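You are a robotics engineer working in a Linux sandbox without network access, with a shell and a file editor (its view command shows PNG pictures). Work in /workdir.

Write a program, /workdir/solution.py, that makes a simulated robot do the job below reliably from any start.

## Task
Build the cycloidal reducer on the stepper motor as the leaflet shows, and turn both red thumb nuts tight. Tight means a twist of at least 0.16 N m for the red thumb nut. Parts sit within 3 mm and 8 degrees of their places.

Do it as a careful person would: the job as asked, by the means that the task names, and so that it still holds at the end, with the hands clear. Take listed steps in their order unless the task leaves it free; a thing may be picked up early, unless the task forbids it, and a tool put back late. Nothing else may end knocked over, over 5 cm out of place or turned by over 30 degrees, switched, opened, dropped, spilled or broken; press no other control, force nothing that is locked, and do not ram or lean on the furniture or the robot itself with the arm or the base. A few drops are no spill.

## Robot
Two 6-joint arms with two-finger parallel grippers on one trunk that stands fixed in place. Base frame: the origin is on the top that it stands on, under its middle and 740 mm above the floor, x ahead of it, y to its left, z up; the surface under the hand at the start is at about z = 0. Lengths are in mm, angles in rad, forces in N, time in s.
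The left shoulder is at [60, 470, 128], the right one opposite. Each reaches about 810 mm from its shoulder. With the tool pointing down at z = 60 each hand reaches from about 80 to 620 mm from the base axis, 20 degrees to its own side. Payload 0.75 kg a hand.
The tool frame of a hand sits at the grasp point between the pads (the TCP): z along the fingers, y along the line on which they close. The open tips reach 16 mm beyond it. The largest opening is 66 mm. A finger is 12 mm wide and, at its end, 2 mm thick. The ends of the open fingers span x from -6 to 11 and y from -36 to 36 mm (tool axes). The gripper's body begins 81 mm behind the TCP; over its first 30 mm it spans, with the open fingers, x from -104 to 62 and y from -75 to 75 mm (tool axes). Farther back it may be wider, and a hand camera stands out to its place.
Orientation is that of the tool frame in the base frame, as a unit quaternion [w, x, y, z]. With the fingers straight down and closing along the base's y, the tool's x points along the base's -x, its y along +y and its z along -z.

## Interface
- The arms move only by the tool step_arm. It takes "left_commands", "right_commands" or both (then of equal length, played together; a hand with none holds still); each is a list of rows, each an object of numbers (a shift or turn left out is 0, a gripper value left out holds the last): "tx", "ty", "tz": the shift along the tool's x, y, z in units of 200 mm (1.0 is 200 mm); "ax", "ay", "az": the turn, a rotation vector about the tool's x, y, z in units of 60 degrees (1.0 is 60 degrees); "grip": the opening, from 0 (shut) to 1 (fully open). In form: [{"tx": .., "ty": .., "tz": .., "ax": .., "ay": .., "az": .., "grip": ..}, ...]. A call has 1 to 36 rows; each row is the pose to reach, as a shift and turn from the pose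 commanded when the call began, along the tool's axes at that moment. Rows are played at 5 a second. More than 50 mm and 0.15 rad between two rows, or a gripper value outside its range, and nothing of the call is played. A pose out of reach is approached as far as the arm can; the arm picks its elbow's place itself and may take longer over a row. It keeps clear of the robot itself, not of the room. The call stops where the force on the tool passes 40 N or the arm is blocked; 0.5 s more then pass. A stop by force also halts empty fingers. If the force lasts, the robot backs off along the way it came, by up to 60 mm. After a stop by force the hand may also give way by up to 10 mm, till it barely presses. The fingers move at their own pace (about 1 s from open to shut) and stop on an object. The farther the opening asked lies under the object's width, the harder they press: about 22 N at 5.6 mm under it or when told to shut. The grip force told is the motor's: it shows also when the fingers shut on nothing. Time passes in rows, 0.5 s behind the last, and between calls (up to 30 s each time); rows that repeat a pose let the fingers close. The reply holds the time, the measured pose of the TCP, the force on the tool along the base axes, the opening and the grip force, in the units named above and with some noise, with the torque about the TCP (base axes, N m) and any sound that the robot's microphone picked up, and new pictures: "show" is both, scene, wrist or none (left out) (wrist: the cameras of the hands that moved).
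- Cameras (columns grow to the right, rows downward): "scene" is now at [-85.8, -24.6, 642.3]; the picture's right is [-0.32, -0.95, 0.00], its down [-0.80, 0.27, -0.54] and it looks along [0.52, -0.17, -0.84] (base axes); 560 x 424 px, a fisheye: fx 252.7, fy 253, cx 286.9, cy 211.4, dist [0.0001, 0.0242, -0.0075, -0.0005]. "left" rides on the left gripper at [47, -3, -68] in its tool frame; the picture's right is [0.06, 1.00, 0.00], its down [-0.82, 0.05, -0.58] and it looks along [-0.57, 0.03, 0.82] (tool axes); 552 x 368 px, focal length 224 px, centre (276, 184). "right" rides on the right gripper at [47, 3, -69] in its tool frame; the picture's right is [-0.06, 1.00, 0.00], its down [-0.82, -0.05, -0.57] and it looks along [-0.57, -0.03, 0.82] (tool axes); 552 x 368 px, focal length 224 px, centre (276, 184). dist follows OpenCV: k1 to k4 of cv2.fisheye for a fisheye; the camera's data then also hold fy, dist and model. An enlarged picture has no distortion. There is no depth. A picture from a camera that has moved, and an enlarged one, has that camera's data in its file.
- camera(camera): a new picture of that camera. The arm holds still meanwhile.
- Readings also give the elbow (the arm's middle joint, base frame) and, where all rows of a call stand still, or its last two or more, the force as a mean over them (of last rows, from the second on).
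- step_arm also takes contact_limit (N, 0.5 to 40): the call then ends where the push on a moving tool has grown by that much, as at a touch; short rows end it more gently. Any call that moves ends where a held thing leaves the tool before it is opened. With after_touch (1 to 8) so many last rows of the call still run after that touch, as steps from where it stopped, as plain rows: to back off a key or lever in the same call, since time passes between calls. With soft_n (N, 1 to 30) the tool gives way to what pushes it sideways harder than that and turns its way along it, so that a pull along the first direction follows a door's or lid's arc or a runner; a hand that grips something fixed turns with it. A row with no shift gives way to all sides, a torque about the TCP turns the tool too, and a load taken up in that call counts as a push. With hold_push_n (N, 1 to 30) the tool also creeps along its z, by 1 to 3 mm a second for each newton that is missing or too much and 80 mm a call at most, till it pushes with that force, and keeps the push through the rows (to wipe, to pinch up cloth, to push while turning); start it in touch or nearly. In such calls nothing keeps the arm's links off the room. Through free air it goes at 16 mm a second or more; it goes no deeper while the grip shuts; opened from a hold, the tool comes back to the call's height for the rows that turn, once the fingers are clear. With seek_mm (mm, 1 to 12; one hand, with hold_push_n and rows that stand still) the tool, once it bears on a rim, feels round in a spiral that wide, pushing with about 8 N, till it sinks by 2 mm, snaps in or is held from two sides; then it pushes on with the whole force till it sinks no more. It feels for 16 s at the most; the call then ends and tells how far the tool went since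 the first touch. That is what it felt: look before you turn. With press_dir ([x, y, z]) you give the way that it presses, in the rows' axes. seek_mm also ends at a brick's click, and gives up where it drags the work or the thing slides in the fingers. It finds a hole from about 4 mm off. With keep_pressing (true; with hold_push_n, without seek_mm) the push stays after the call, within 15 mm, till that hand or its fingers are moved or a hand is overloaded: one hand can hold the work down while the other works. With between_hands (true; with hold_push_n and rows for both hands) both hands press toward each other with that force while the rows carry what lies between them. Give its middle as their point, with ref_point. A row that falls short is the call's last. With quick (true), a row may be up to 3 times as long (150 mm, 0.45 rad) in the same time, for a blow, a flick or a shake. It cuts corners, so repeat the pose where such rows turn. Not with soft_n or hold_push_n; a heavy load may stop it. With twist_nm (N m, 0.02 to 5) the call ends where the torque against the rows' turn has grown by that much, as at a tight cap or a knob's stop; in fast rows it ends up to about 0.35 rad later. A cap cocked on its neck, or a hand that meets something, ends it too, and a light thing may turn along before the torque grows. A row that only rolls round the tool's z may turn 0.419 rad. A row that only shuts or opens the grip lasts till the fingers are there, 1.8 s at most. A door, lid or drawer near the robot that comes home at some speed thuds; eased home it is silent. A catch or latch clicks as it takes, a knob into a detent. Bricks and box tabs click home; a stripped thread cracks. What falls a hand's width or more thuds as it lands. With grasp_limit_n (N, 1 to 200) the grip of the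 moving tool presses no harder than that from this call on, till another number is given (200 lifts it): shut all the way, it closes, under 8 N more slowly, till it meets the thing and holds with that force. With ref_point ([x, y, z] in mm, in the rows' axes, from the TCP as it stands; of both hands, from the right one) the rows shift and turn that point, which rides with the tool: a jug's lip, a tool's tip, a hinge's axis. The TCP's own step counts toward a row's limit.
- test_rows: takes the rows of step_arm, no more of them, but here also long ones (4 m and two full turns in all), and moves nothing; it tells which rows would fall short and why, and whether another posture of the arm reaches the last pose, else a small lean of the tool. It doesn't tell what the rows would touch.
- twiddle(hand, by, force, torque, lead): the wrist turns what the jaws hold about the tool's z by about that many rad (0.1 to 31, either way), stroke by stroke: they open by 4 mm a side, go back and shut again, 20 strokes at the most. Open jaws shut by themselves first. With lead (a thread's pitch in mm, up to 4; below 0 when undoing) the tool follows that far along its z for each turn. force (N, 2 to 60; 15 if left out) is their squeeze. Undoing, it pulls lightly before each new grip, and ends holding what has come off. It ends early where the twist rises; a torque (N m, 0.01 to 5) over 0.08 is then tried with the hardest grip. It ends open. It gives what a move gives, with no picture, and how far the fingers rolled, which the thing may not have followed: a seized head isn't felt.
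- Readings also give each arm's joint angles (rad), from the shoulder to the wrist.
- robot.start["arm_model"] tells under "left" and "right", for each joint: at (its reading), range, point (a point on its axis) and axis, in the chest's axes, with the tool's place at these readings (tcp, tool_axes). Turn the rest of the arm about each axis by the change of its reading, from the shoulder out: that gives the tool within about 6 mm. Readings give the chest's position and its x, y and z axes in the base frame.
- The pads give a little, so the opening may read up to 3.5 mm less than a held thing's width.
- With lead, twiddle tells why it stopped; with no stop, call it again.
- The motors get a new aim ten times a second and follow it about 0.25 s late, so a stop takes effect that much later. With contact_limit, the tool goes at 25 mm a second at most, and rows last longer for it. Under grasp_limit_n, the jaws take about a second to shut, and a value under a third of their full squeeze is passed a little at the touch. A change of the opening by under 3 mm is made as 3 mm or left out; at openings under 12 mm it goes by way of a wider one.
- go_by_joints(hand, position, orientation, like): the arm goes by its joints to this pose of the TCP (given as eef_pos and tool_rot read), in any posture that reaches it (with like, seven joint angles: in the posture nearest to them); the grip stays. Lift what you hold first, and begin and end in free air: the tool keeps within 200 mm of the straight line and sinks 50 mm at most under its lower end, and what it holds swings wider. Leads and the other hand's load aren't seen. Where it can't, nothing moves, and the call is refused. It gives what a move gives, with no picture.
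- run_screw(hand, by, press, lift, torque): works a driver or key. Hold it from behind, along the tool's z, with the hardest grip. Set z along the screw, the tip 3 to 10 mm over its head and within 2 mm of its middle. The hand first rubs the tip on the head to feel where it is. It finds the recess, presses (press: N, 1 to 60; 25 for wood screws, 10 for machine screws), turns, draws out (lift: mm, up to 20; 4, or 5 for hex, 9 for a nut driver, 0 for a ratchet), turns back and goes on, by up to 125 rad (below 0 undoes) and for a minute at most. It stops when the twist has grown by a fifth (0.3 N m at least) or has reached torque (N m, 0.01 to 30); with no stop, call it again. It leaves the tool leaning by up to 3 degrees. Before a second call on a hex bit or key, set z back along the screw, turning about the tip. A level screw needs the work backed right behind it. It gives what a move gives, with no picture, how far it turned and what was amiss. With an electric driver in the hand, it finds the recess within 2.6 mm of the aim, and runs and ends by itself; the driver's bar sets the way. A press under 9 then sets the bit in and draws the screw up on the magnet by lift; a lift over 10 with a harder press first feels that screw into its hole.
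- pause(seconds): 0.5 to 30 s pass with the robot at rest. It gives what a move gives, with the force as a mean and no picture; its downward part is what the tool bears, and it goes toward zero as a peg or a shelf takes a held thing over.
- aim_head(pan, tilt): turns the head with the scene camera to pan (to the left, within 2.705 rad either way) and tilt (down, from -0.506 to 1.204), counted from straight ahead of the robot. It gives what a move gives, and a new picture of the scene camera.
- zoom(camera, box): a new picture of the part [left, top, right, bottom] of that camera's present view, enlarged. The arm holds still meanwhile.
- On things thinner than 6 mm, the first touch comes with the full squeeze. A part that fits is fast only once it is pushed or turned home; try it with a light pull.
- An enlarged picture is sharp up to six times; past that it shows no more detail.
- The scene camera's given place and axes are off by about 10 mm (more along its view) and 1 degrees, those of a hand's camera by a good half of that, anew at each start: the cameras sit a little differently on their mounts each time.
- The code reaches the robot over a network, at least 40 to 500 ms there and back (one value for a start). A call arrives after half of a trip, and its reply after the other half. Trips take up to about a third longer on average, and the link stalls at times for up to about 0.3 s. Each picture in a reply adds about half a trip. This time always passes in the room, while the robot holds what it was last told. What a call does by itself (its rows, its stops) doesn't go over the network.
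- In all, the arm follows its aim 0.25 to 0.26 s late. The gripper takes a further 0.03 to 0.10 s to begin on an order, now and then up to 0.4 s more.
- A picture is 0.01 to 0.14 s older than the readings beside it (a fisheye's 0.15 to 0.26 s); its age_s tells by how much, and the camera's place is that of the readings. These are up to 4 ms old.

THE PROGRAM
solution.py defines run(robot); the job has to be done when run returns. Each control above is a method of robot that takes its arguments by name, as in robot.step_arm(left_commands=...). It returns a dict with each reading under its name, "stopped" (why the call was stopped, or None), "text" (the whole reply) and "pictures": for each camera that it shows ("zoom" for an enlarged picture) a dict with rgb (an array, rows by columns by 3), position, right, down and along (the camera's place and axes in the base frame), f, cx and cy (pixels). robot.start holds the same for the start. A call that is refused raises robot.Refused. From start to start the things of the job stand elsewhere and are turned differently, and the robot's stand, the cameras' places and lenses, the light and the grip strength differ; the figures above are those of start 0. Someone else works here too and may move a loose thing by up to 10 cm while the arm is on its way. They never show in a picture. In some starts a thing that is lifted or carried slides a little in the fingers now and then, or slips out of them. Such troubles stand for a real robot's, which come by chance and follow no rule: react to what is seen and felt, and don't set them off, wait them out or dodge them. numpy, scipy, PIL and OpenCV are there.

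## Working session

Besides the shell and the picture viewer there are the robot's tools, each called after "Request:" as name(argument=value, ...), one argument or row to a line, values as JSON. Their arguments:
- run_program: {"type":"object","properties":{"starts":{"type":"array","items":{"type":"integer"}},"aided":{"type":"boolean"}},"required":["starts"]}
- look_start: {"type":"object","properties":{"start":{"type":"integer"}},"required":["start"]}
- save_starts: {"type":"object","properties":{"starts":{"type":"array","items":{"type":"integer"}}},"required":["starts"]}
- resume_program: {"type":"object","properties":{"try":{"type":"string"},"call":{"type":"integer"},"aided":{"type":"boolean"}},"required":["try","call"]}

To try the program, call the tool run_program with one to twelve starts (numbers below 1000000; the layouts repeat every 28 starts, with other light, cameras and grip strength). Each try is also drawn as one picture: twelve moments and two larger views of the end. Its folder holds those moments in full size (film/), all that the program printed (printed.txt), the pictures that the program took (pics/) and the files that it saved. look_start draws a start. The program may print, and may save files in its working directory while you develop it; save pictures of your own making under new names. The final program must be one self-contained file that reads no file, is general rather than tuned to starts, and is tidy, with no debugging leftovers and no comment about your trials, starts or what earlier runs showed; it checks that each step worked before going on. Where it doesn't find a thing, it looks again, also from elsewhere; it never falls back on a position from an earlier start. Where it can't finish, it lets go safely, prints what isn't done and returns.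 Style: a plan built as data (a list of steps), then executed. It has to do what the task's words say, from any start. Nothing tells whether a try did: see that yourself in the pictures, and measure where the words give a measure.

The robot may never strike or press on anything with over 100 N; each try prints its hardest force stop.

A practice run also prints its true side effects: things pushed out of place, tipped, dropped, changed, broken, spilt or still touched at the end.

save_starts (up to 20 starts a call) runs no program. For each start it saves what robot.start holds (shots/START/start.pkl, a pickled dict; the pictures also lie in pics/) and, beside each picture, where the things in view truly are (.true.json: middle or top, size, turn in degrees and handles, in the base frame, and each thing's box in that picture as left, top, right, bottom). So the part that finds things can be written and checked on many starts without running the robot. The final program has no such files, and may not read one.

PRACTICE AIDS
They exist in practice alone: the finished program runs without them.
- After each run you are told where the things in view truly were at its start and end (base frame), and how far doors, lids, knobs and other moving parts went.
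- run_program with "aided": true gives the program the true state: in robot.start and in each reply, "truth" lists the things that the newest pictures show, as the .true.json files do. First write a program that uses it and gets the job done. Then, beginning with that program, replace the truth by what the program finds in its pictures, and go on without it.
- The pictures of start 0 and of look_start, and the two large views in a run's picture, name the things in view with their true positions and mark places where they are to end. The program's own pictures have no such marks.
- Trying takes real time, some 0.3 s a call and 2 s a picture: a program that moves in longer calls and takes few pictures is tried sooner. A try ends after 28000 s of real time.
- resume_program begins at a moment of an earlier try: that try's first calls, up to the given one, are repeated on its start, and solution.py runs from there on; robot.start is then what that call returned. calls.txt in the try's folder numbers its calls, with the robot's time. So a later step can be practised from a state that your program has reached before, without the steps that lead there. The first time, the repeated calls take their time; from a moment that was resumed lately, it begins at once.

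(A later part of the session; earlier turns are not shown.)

Request:
run_program(
  starts=[10,11,12,13,28,29,30,31],
  aided=true,
)

```text
start 10: the program ran to its end; ended at 5 s after 4 calls; force stops 0; side effects: none; picture: runs/029_start10/film.png
truly, at the start (base frame, mm): roller middle [228.0, 186.0, 8.0], turned -85.0 degrees; roller middle [423.0, 38.0, 8.0], turned 167.0 degrees; roller middle [403.0, 144.0, 8.0], turned -92.0 degrees; roller middle [286.0, 298.0, 8.0], turned 6.0 degrees; roller middle [223.0, 223.0, 8.0], turned 29.0 degrees; roller middle [390.0, 54.0, 8.0], turned 14.0 degrees; lobed disc middle [300.0, 121.0, 10.0], turned 3.0 degrees; output flange middle [152.0, -42.0, 24.0], turned -155.0 degrees; cover middle [373.0, -112.0, 8.0], turned 171.0 degrees; red thumb nut middle [393.0, -24.0, 7.0], turned -11.0 degrees; red thumb nut middle [286.0, -349.0, 7.0], turned -86.0 degrees; brass thumb nut middle [265.0, 375.0, 7.0], turned 90.0 degrees; brass thumb nut middle [205.0, 375.0, 7.0], turned 90.0 degrees; cover plate middle [355.0, 475.0, 9.0], turned -2.0 degrees; toothed rack middle [270.0, 476.0, 16.0], turned 86.0 degrees; leaflet middle [568.0, 52.0, 133.0], turned -89.0 degrees
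truly, at the end (base frame, mm): roller middle [423.0, 38.0, 8.0], turned 167.0 degrees; roller middle [403.0, 144.0, 8.0], turned -92.0 degrees; roller middle [390.0, 54.0, 8.0], turned 14.0 degrees; lobed disc middle [300.0, 121.0, 10.0], turned 3.0 degrees; output flange middle [152.0, -42.0, 24.0], turned -155.0 degrees; cover middle [373.0, -112.0, 8.0], turned 171.0 degrees; red thumb nut middle [393.0, -24.0, 7.0], turned -11.0 degrees; red thumb nut middle [286.0, -349.0, 7.0], turned -86.0 degrees; brass thumb nut middle [265.0, 375.0, 7.0], turned 90.0 degrees; toothed rack middle [270.0, 476.0, 16.0], turned 86.0 degrees; brass thumb nut middle [205.0, 375.0, 7.0], turned 90.0 degrees; cover plate middle [355.0, 475.0, 9.0], turned -2.0 degrees; toothed rack middle [194.0, 475.0, 16.0], turned -87.0 degrees; leaflet middle [543.0, 640.0, 133.0], turned -90.0 degrees
py", line 1247, in find_motor
    note('scene motor %.2f' % fit.share)
    ~~~~^^^^^^^^^^^^^^^^^^^^^^^^^^^^^^^^
  File "solution.py", line 1596, in note
    else: say(tag,*a)
          ~~~^^^^^^^^
  File "solution.py", line 1568, in say
    print('[%d]'%SPY[0].n,*a,file=_out,flush=True)
    ~~~~~^^^^^^^^^^^^^^^^^^^^^^^^^^^^^^^^^^^^^^^^^
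TypeError: print() got an unexpected keyword argument 'file'

start 11: the program ran to its end; ended at 6 s after 4 calls; force stops 0; side effects: none; picture: runs/029_start11/film.png
truly, at the start (base frame, mm): roller middle [434.0, -126.0, 8.0], turned -37.0 degrees; roller middle [326.0, 225.0, 8.0], turned -51.0 degrees; roller middle [244.0, 121.0, 8.0], turned -7.0 degrees; roller middle [293.0, 87.0, 8.0], turned 103.0 degrees; roller middle [237.0, 174.0, 8.0], turned -27.0 degrees; lobed disc middle [420.0, 194.0, 10.0], turned 150.0 degrees; output flange middle [434.0, 9.0, 24.0], turned -8.0 degrees; cover middle [361.0, -180.0, 8.0], turned 92.0 degrees; red thumb nut middle [431.0, -67.0, 7.0], turned 116.0 degrees; brass thumb nut middle [255.0, 325.0, 7.0], turned 90.0 degrees; brass thumb nut middle [315.0, 325.0, 7.0], turned 90.0 degrees; toothed rack middle [321.0, 425.0, 16.0], turned 86.0 degrees; leaflet middle [601.0, -61.0, 133.0], turned -88.0 degrees; toothed rack middle [245.0, 424.0, 16.0], turned -87.0 degrees; cover plate middle [405.0, 425.0, 9.0], turned -2.0 degrees
truly, at the end (base frame, mm): roller middle [434.0, -126.0, 8.0], turned -37.0 degrees; roller middle [326.0, 225.0, 8.0], turned -51.0 degrees; roller middle [244.0, 121.0, 8.0], turned -7.0 degrees; roller middle [293.0, 87.0, 8.0], turned 103.0 degrees; roller middle [237.0, 174.0, 8.0], turned -27.0 degrees; lobed disc middle [420.0, 194.0, 10.0], turned 150.0 degrees; output flange middle [434.0, 9.0, 24.0], turned -8.0 degrees; cover middle [361.0, -180.0, 8.0], turned 92.0 degrees; red thumb nut middle [476.0, -313.0, 7.0], turned 86.0 degrees; red thumb nut middle [431.0, -67.0, 7.0], turned 116.0 degrees; toothed rack middle [321.0, 425.0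, 16.0], turned 86.0 degrees; toothed rack middle [245.0, 424.0, 16.0], turned -87.0 degrees; brass thumb nut middle [315.0, 325.0, 7.0], turned 90.0 degrees; brass thumb nut middle [255.0, 325.0, 7.0], turned 90.0 degrees; cover plate middle [405.0, 425.0, 9.0], turned -2.0 degrees; leaflet middle [594.0, 590.0, 133.0], turned -90.0 degrees
py", line 1247, in find_motor
    note('scene motor %.2f' % fit.share)
    ~~~~^^^^^^^^^^^^^^^^^^^^^^^^^^^^^^^^
  File "solution.py", line 1596, in note
    else: say(tag,*a)
          ~~~^^^^^^^^
  File "solution.py", line 1568, in say
    print('[%d]'%SPY[0].n,*a,file=_out,flush=True)
    ~~~~~^^^^^^^^^^^^^^^^^^^^^^^^^^^^^^^^^^^^^^^^^
TypeError: print() got an unexpected keyword argument 'file'

start 12: the program ran to its end; ended at 5 s after 4 calls; force stops 0; side effects: none; picture: runs/029_start12/film.png
truly, at the start (base frame, mm): roller middle [434.0, -19.0, 8.0], turned -155.0 degrees; roller middle [377.0, 144.0, 8.0], turned 67.0 degrees; roller middle [303.0, 159.0, 8.0], turned -136.0 degrees; roller middle [291.0, 214.0, 8.0], turned -130.0 degrees; roller middle [364.0, 104.0, 8.0], turned -81.0 degrees; lobed disc middle [360.0, 251.0, 10.0], turned -5.0 degrees; output flange middle [387.0, -88.0, 24.0], turned 168.0 degrees; cover middle [212.0, -281.0, 8.0], turned -71.0 degrees; red thumb nut middle [243.0, -68.0, 7.0], turned 93.0 degrees; red thumb nut middle [177.0, -159.0, 7.0], turned 122.0 degrees; leaflet middle [562.0, 83.0, 133.0], turned -91.0 degrees; brass thumb nut middle [315.0, 375.0, 7.0], turned 90.0 degrees; brass thumb nut middle [255.0, 375.0, 7.0], turned 90.0 degrees; toothed rack middle [321.0, 475.0, 16.0], turned 86.0 degrees
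truly, at the end (base frame, mm): roller middle [434.0, -19.0, 8.0], turned -155.0 degrees; roller middle [377.0, 144.0, 8.0], turned 67.0 degrees; roller middle [250.0, 22.0, 8.0], turned 162.0 degrees; roller middle [206.0, 64.0, 8.0], turned 138.0 degrees; roller middle [303.0, 159.0, 8.0], turned -136.0 degrees; roller middle [291.0, 214.0, 8.0], turned -130.0 degrees; roller middle [364.0, 104.0, 8.0], turned -81.0 degrees; lobed disc middle [360.0, 251.0, 10.0], turned -5.0 degrees; output flange middle [387.0, -88.0, 24.0], turned 168.0 degrees; cover middle [212.0, -281.0, 8.0], turned -71.0 degrees; red thumb nut middle [243.0, -68.0, 7.0], turned 93.0 degrees; red thumb nut middle [177.0, -159.0, 7.0], turned 122.0 degrees; brass thumb nut middle [315.0, 375.0, 7.0], turned 90.0 degrees; brass thumb nut middle [255.0, 375.0, 7.0], turned 90.0 degrees; toothed rack middle [321.0, 475.0, 16.0], turned 86.0 degrees; toothed rack middle [245.0, 474.0, 16.0], turned -87.0 degrees
py", line 1247, in find_motor
    note('scene motor %.2f' % fit.share)
    ~~~~^^^^^^^^^^^^^^^^^^^^^^^^^^^^^^^^
  File "solution.py", line 1596, in note
    else: say(tag,*a)
          ~~~^^^^^^^^
  File "solution.py", line 1568, in say
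    print('[%d]'%SPY[0].n,*a,file=_out,flush=True)
    ~~~~~^^^^^^^^^^^^^^^^^^^^^^^^^^^^^^^^^^^^^^^^^
TypeError: print() got an unexpected keyword argument 'file'

start 13: the program ran to its end; ended at 5 s after 4 calls; force stops 0; side effects: none; picture: runs/029_start13/film.png
truly, at the start (base frame, mm): roller middle [402.0, -70.0, 8.0], turned 139.0 degrees; roller middle [389.0, 82.0, 8.0], turned -117.0 degrees; roller middle [417.0, 193.0, 8.0], turned 136.0 degrees; roller middle [152.0, 197.0, 8.0], turned -93.0 degrees; lobed disc middle [283.0, 214.0, 10.0], turned -158.0 degrees; output flange middle [263.0, -291.0, 24.0], turned -178.0 degrees; cover middle [368.0, -189.0, 8.0], turned -91.0 degrees; red thumb nut middle [123.0, 34.0, 7.0], turned -129.0 degrees; red thumb nut middle [120.0, -286.0, 7.0], turned 180.0 degrees; leaflet middle [545.0, -49.0, 133.0], turned -94.0 degrees; brass thumb nut middle [265.0, 375.0, 7.0], turned 90.0 degrees; brass thumb nut middle [205.0, 375.0, 7.0], turned 90.0 degrees; toothed rack middle [271.0, 475.0, 16.0], turned 86.0 degrees
truly, at the end (base frame, mm): roller middle [402.0, -70.0, 8.0], turned 139.0 degrees; roller middle [147.0, -75.0, 8.0], turned -59.0 degrees; roller middle [389.0, 82.0, 8.0], turned -117.0 degrees; roller middle [248.0, -65.0, 8.0], turned -28.0 degrees; roller middle [417.0, 193.0, 8.0], turned 136.0 degrees; lobed disc middle [283.0, 214.0, 10.0], turned -158.0 degrees; output flange middle [263.0, -291.0, 24.0], turned -178.0 degrees; cover middle [368.0, -189.0, 8.0], turned -91.0 degrees; red thumb nut middle [123.0, 34.0, 7.0], turned -129.0 degrees; red thumb nut middle [120.0, -286.0, 7.0], turned 180.0 degrees; brass thumb nut middle [265.0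, 375.0, 7.0], turned 90.0 degrees; toothed rack middle [271.0, 475.0, 16.0], turned 86.0 degrees; brass thumb nut middle [205.0, 375.0, 7.0], turned 90.0 degrees; cover plate middle [355.0, 475.0, 9.0], turned -2.0 degrees; toothed rack middle [195.0, 474.0, 16.0], turned -87.0 degrees; leaflet middle [544.0, 640.0, 133.0], turned -90.0 degrees
py", line 1247, in find_motor
    note('scene motor %.2f' % fit.share)
    ~~~~^^^^^^^^^^^^^^^^^^^^^^^^^^^^^^^^
  File "solution.py", line 1596, in note
    else: say(tag,*a)
          ~~~^^^^^^^^
  File "solution.py", line 1568, in say
    print('[%d]'%SPY[0].n,*a,file=_out,flush=True)
    ~~~~~^^^^^^^^^^^^^^^^^^^^^^^^^^^^^^^^^^^^^^^^^
TypeError: print() got an unexpected keyword argument 'file'

start 28: the program ran to its end; ended at 5 s after 4 calls; force stops 0; side effects: none; picture: runs/029_start28/film.png
truly, at the start (base frame, mm): roller middle [329.0, 176.0, 8.0], turned 151.0 degrees; roller middle [283.0, 72.0, 8.0], turned 23.0 degrees; roller middle [364.0, 90.0, 8.0], turned 71.0 degrees; roller middle [337.0, -112.0, 8.0], turned 73.0 degrees; roller middle [410.0, 33.0, 8.0], turned 39.0 degrees; lobed disc middle [247.0, 147.0, 10.0], turned -15.0 degrees; output flange middle [298.0, -179.0, 24.0], turned 145.0 degrees; cover middle [233.0, -335.0, 8.0], turned -25.0 degrees; red thumb nut middle [88.0, -300.0, 7.0], turned -45.0 degrees; red thumb nut middle [390.0, -154.0, 7.0], turned 1.0 degrees; leaflet middle [552.0, -62.0, 133.0], turned -85.0 degrees; brass thumb nut middle [265.0, 325.0, 7.0], turned 90.0 degrees; brass thumb nut middle [205.0, 325.0, 7.0], turned 90.0 degrees; toothed rack middle [270.0, 426.0, 16.0], turned 86.0 degrees
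truly, at the end (base frame, mm): roller middle [329.0, 176.0, 8.0], turned 151.0 degrees; roller middle [283.0, 72.0, 8.0], turned 23.0 degrees; roller middle [185.0, 14.0, 8.0], turned 53.0 degrees; roller middle [138.0, -63.0, 8.0], turned -161.0 degrees; roller middle [364.0, 90.0, 8.0], turned 71.0 degrees; roller middle [337.0, -112.0, 8.0], turned 73.0 degrees; roller middle [410.0, 33.0, 8.0], turned 39.0 degrees; lobed disc middle [247.0, 147.0, 10.0], turned -15.0 degrees; output flange middle [298.0, -179.0, 24.0], turned 145.0 degrees; cover middle [233.0, -335.0, 8.0], turned -25.0 degrees; red thumb nut middle [88.0, -300.0, 7.0], turned -45.0 degrees; red thumb nut middle [390.0, -154.0, 7.0], turned 1.0 degrees; toothed rack middle [270.0, 426.0, 16.0], turned 86.0 degrees; cover plate middle [355.0, 425.0, 9.0], turned -2.0 degrees; brass thumb nut middle [265.0, 325.0, 7.0], turned 90.0 degrees; toothed rack middle [194.0, 425.0, 16.0], turned -87.0 degrees
py", line 1247, in find_motor
    note('scene motor %.2f' % fit.share)
    ~~~~^^^^^^^^^^^^^^^^^^^^^^^^^^^^^^^^
  File "solution.py", line 1596, in note
    else: say(tag,*a)
          ~~~^^^^^^^^
  File "solution.py", line 1568, in say
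    print('[%d]'%SPY[0].n,*a,file=_out,flush=True)
    ~~~~~^^^^^^^^^^^^^^^^^^^^^^^^^^^^^^^^^^^^^^^^^
TypeError: print() got an unexpected keyword argument 'file'

start 29: the program ran to its end; ended at 5 s after 4 calls; force stops 0; side effects: none; picture: runs/029_start29/film.png
truly, at the start (base frame, mm): roller middle [468.0, 295.0, 8.0], turned 10.0 degrees; roller middle [286.0, -74.0, 8.0], turned 99.0 degrees; roller middle [229.0, 129.0, 8.0], turned -8.0 degrees; roller middle [331.0, 264.0, 8.0], turned 102.0 degrees; roller middle [411.0, -5.0, 8.0], turned 108.0 degrees; roller middle [397.0, 61.0, 8.0], turned -86.0 degrees; lobed disc middle [207.0, 243.0, 10.0], turned 99.0 degrees; output flange middle [332.0, 113.0, 24.0], turned -22.0 degrees; cover middle [265.0, -256.0, 8.0], turned -69.0 degrees; red thumb nut middle [245.0, 59.0, 7.0], turned -25.0 degrees; brass thumb nut middle [315.0, 375.0, 7.0], turned 90.0 degrees; brass thumb nut middle [255.0, 375.0, 7.0], turned 90.0 degrees; leaflet middle [567.0, 36.0, 133.0], turned -87.0 degrees; toothed rack middle [321.0, 475.0, 16.0], turned 86.0 degrees; cover plate middle [405.0, 475.0, 9.0], turned -2.0 degrees; toothed rack middle [245.0, 474.0, 16.0], turned -87.0 degrees
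truly, at the end (base frame, mm): roller middle [468.0, 295.0, 8.0], turned 10.0 degrees; roller middle [286.0, -74.0, 8.0], turned 99.0 degrees; roller middle [229.0, 129.0, 8.0], turned -8.0 degrees; roller middle [331.0, 264.0, 8.0], turned 102.0 degrees; roller middle [411.0, -5.0, 8.0], turned 108.0 degrees; roller middle [397.0, 61.0, 8.0], turned -86.0 degrees; lobed disc middle [207.0, 243.0, 10.0], turned 99.0 degrees; output flange middle [332.0, 113.0, 24.0], turned -22.0 degrees; cover middle [265.0, -256.0, 8.0], turned -69.0 degrees; red thumb nut middle [452.0, -272.0, 7.0], turned -169.0 degrees; red thumb nut middle [245.0, 59.0, 7.0], turned -25.0 degrees; brass thumb nut middle [315.0, 375.0, 7.0], turned 90.0 degrees; brass thumb nut middle [255.0, 375.0, 7.0], turned 90.0 degrees; toothed rack middle [321.0, 475.0, 16.0], turned 86.0 degrees; toothed rack middle [245.0, 474.0, 16.0], turned -87.0 degrees; cover plate middle [405.0, 475.0, 9.0], turned -2.0 degrees
py", line 1247, in find_motor
    note('scene motor %.2f' % fit.share)
    ~~~~^^^^^^^^^^^^^^^^^^^^^^^^^^^^^^^^
  File "solution.py", line 1596, in note
    else: say(tag,*a)
          ~~~^^^^^^^^
  File "solution.py", line 1568, in say
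    print('[%d]'%SPY[0].n,*a,file=_out,flush=True)
    ~~~~~^^^^^^^^^^^^^^^^^^^^^^^^^^^^^^^^^^^^^^^^^
TypeError: print() got an unexpected keyword argument 'file'

start 30: the program ran to its end; ended at 7 s after 4 calls; force stops 0; side effects: none; picture: runs/029_start30/film.png
truly, at the start (base frame, mm): roller middle [329.0, 208.0, 8.0], turned -122.0 degrees; roller middle [376.0, 70.0, 8.0], turned 117.0 degrees; lobed disc middle [307.0, 85.0, 10.0], turned -57.0 degrees; output flange middle [178.0, 13.0, 24.0], turned 48.0 degrees; cover middle [302.0, -280.0, 8.0], turned 136.0 degrees; red thumb nut middle [286.0, -141.0, 7.0], turned 41.0 degrees; red thumb nut middle [332.0, -141.0, 7.0], turned 93.0 degrees; leaflet middle [548.0, -13.0, 133.0], turned -92.0 degrees; brass thumb nut middle [265.0, 325.0, 7.0], turned 90.0 degrees; brass thumb nut middle [205.0, 325.0, 7.0], turned 90.0 degrees; toothed rack middle [270.0, 426.0, 16.0], turned 86.0 degrees; cover plate middle [355.0, 425.0, 9.0], turned -2.0 degrees; toothed rack middle [194.0, 425.0, 16.0], turned -87.0 degrees
truly, at the end (base frame, mm): roller middle [204.0, 80.0, 8.0], turned -43.0 degrees; roller middle [329.0, 208.0, 8.0], turned -122.0 degrees; roller middle [376.0, 70.0, 8.0], turned 117.0 degrees; lobed disc middle [307.0, 85.0, 10.0], turned -57.0 degrees; output flange middle [178.0, 13.0, 24.0], turned 48.0 degrees; cover middle [302.0, -280.0, 8.0], turned 136.0 degrees; red thumb nut middle [286.0, -141.0, 7.0], turned 41.0 degrees; red thumb nut middle [332.0, -141.0, 7.0], turned 93.0 degrees; toothed rack middle [270.0, 426.0, 16.0], turned 86.0 degrees; cover plate middle [355.0, 425.0, 9.0], turned -2.0 degrees; brass thumb nut middle [265.0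, 325.0, 7.0], turned 90.0 degrees; toothed rack middle [194.0, 425.0, 16.0], turned -87.0 degrees; brass thumb nut middle [205.0, 325.0, 7.0], turned 90.0 degrees; leaflet middle [543.0, 590.0, 133.0], turned -90.0 degrees; servo middle [195.0, 730.0, 22.0], turned -84.0 degrees
py", line 1247, in find_motor
    note('scene motor %.2f' % fit.share)
    ~~~~^^^^^^^^^^^^^^^^^^^^^^^^^^^^^^^^
  File "solution.py", line 1596, in note
    else: say(tag,*a)
          ~~~^^^^^^^^
  File "solution.py", line 1568, in say
    print('[%d]'%SPY[0].n,*a,file=_out,flush=True)
    ~~~~~^^^^^^^^^^^^^^^^^^^^^^^^^^^^^^^^^^^^^^^^^
TypeError: print() got an unexpected keyword argument 'file'

start 31: the program ran to its end; ended at 6 s after 4 calls; force stops 0; side effects: none; picture: runs/029_start31/film.png
truly, at the start (base frame, mm): roller middle [263.0, 139.0, 8.0], turned 73.0 degrees; roller middle [204.0, 84.0, 8.0], turned 112.0 degrees; roller middle [186.0, -126.0, 8.0], turned 160.0 degrees; roller middle [305.0, 136.0, 8.0], turned -35.0 degrees; roller middle [205.0, 1.0, 8.0], turned 93.0 degrees; roller middle [416.0, -82.0, 8.0], turned 89.0 degrees; lobed disc middle [392.0, 203.0, 10.0], turned -4.0 degrees; output flange middle [297.0, 199.0, 24.0], turned 5.0 degrees; cover middle [341.0, -201.0, 8.0], turned -137.0 degrees; red thumb nut middle [171.0, -196.0, 7.0], turned -149.0 degrees; red thumb nut middle [217.0, -168.0, 7.0], turned 167.0 degrees; leaflet middle [566.0, 38.0, 133.0], turned -88.0 degrees; brass thumb nut middle [265.0, 375.0, 7.0], turned 90.0 degrees; brass thumb nut middle [205.0, 375.0, 7.0], turned 90.0 degrees; toothed rack middle [271.0, 475.0, 16.0], turned 86.0 degrees; cover plate middle [355.0, 475.0, 9.0], turned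 -2.0 degrees
truly, at the end (base frame, mm): roller middle [263.0, 139.0, 8.0], turned 73.0 degrees; roller middle [204.0, 84.0, 8.0], turned 112.0 degrees; roller middle [186.0, -126.0, 8.0], turned 160.0 degrees; roller middle [305.0, 136.0, 8.0], turned -35.0 degrees; roller middle [205.0, 1.0, 8.0], turned 93.0 degrees; roller middle [416.0, -82.0, 8.0], turned 89.0 degrees; lobed disc middle [392.0, 203.0, 10.0], turned -4.0 degrees; output flange middle [297.0, 199.0, 24.0], turned 5.0 degrees; cover middle [341.0, -201.0, 8.0], turned -137.0 degrees; red thumb nut middle [171.0, -196.0, 7.0], turned -149.0 degrees; red thumb nut middle [217.0, -168.0, 7.0], turned 167.0 degrees; brass thumb nut middle [265.0, 375.0, 7.0], turned 90.0 degrees; toothed rack middle [271.0, 475.0, 16.0], turned 86.0 degrees; brass thumb nut middle [205.0, 375.0, 7.0], turned 90.0 degrees; cover plate middle [355.0, 475.0, 9.0], turned -2.0 degrees; toothed rack middle [195.0, 474.0, 16.0], turned -87.0 degrees
py", line 1247, in find_motor
    note('scene motor %.2f' % fit.share)
    ~~~~^^^^^^^^^^^^^^^^^^^^^^^^^^^^^^^^
  File "solution.py", line 1596, in note
    else: say(tag,*a)
          ~~~^^^^^^^^
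  File "solution.py", line 1568, in say
    print('[%d]'%SPY[0].n,*a,file=_out,flush=True)
    ~~~~~^^^^^^^^^^^^^^^^^^^^^^^^^^^^^^^^^^^^^^^^^
TypeError: print() got an unexpected keyword argument 'file'
```

```bash
cd /workdir && cat dev/x5.py && cat dev/head.py && cat build.py && wc -l src/*.py && tail -5 /tmp/sim1.txt && grep -c FAIL /tmp/sim1.txt
```

```text
_run=run; _init=Job.__init__
def print(*a):
    import builtins
    if not str(a[0]).startswith('Trouble'): builtins.print(*a)
def run(robot):
    robot=Spy(robot)
    if 'RESUME' in globals():
        robot.start=pickle.loads(RESUME[2])
        def init(s,r): _init(s,r); restore(s,RESUME[1])
        Job.__init__=init
    try: _run(robot)
    except Exception:
        import traceback; print(traceback.format_exc()[-400:])
    save()

import pickle, time
np.set_printoptions(precision=2,suppress=True,linewidth=200)
LOG=[]; SPY=[None]; FITS=[]; _out=open('log.txt','w')
def say(*a):
    print('[%d]'%SPY[0].n,*a,file=_out,flush=True)
def truth(shape):
    names=[k.name for k in KINDS if k.shape is shape and k.period]
    if shape is MOTOR: names=['lobed disc','output flange']
    return ' '.join('T:%s%d/%d'%(t['name'][0],t['yaw'],t['tilt']) for t in (LOG[-1][2].get('truth') or []) if t['name'] in names and (shape is not MOTOR or t['centre'][2]>60))
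STATES={}
def checkpoint(job,k):
    b=job.bench
    STATES[k]=(SPY[0].n,pickle.dumps(dict(motor=b.motor,sheet=b.sheet,border=b.border,head=job.head_error,parts=[(KINDS.index(p.kind),p.pose,p.stage,p.off) for p in b.parts],
        hands=[{n:v for n,v in h.__dict__.items() if n not in('robot','bench','part')} for h in job.hands])))
    say('CHECKPOINT',k); pickle.dump(STATES,open('states.pkl','wb'))
def restore(job,blob):
    d=pickle.loads(blob); b=job.bench; b.motor,b.sheet,b.border,job.head_error=d['motor'],d['sheet'],d['border'],d['head']
    for k,T,f,*o in d['parts']: p=Part(KINDS[k],T); p.stage=int(f); p.off=o[0] if o else np.eye(4); b.parts.append(p)
    for h,v in zip(job.hands,d['hands']): h.__dict__.update(v); h.taught=True
def note(tag,hand=None,*a):
    if tag=='CHECKPOINT': return checkpoint(hand,sum(p.stage for p in hand.bench.parts)) if all(h.taught for h in hand.hands) else 0
    if tag=='world':
        T={(t['name'],)+tuple(int(v) for v in t['centre'])+(t.get('tilt'),) for l in LOG[-3:] for t in (l[2].get('truth') or []) if t['name'] in [k.name for k in KINDS]}
        return say('world',' '.join('%s(%d,%d,%d/%s)'%(t[0][:3],*t[1:]) for t in sorted(T)))
    if a and isinstance(a[0],Fit):
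        f=a[0]; s='%.2f %d'%(f.share,f.hits)
        if len(a)>1:
            view,shape,T=a[1:4]; d=vector(inv(T)@view.pose@f.T); s+=' f%d d %s %s sd %s'%(view.f,d[:3],np.degrees(d[3:]),np.sqrt(np.diag(f.covariance))[:3])
            FITS.append(dict(n=SPY[0].n,tag=tag,side=hand.side,pic=view.picture,pose=view.pose,T=f.T,prior=T,shape=[k for k,v in globals().items() if v is shape][0],tool=hand.here(),gap=hand.gap,q=hand.q,blockers=[(b if isinstance(b,Hull) else [k for k,v in globals().items() if v is b][0],B,m) and (b.planes if isinstance(b,Hull) else [k for k,v in globals().items() if v is b][0],B,m) for b,B,m in getattr(view,'blockers',[])]))
            if tag=='load': g=inv(hand.here())@view.pose@f.T; s+=' in-hand %s axis %s'%(g[:3,3],np.degrees(g[:2,2]))
        say(hand.side[0],tag,s,truth(a[2]) if len(a)>1 else '')
    elif hand is not None: say(hand.side[0],tag,*a,'F',hand.force,'gap',hand.gap)
    else: say(tag,*a)
_search=View.search
def _s(self,shape,T,blockers=(),**k):
    self.blockers=blockers; return _search(self,shape,T,blockers,**k)
View.search=_s
class Spy:
    def __init__(s,robot):
        s._r=robot; s.start=robot.start; s.Refused=robot.Refused; s.n=0; LOG.append(('start',{},robot.start)); SPY[0]=s
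    def __getattr__(s,name):
        def call(**kw):
            r=getattr(s._r,name)(**kw); s.n+=1; LOG.append((name,kw,{k:v for k,v in r.items() if k!='pictures'}))
            for p in r.get('pictures',{}).values(): p['call']=s.n
            if r.get('stopped'): say('%s STOPPED: %s'%(name,r['stopped']))
            extra=[l for l in r.get('text','').split('\n') if l and not l.startswith(('t:','stops so far','left','right','chest','head'))]
            if extra and name not in('camera','zoom','aim_head'): say(name,'TEXT',' | '.join(extra)[:400])
            return r
        return call
def save():
    pickle.dump((FITS,LOG),open('log.pkl','wb'))
import glob,sys,re
t=''.join(open(f).read() for f in sorted(glob.glob('src/*.py')))
if len(sys.argv)==1: t=re.sub(r'(?m)^ *note\(.*\n','',t)
for f in sys.argv[1:]: t+=open(f).read()
open('solution.py','w').write(t.rstrip('\n')+'\n')
compile(t,'solution.py','exec')
  101 src/a_geom.py
  171 src/b_shapes.py
  167 src/c_vision.py
  218 src/d_arm.py
  155 src/e_bench.py
  398 src/f_hand.py
  319 src/g_job.py
   33 src/h_plan.py
 1562 total
200 ok1; 201 ok2; 202 ok2; 203 ok2; 204 ok5; 205 ok2; 206 ok3; 207 ok4; 208 ok3; 0
```

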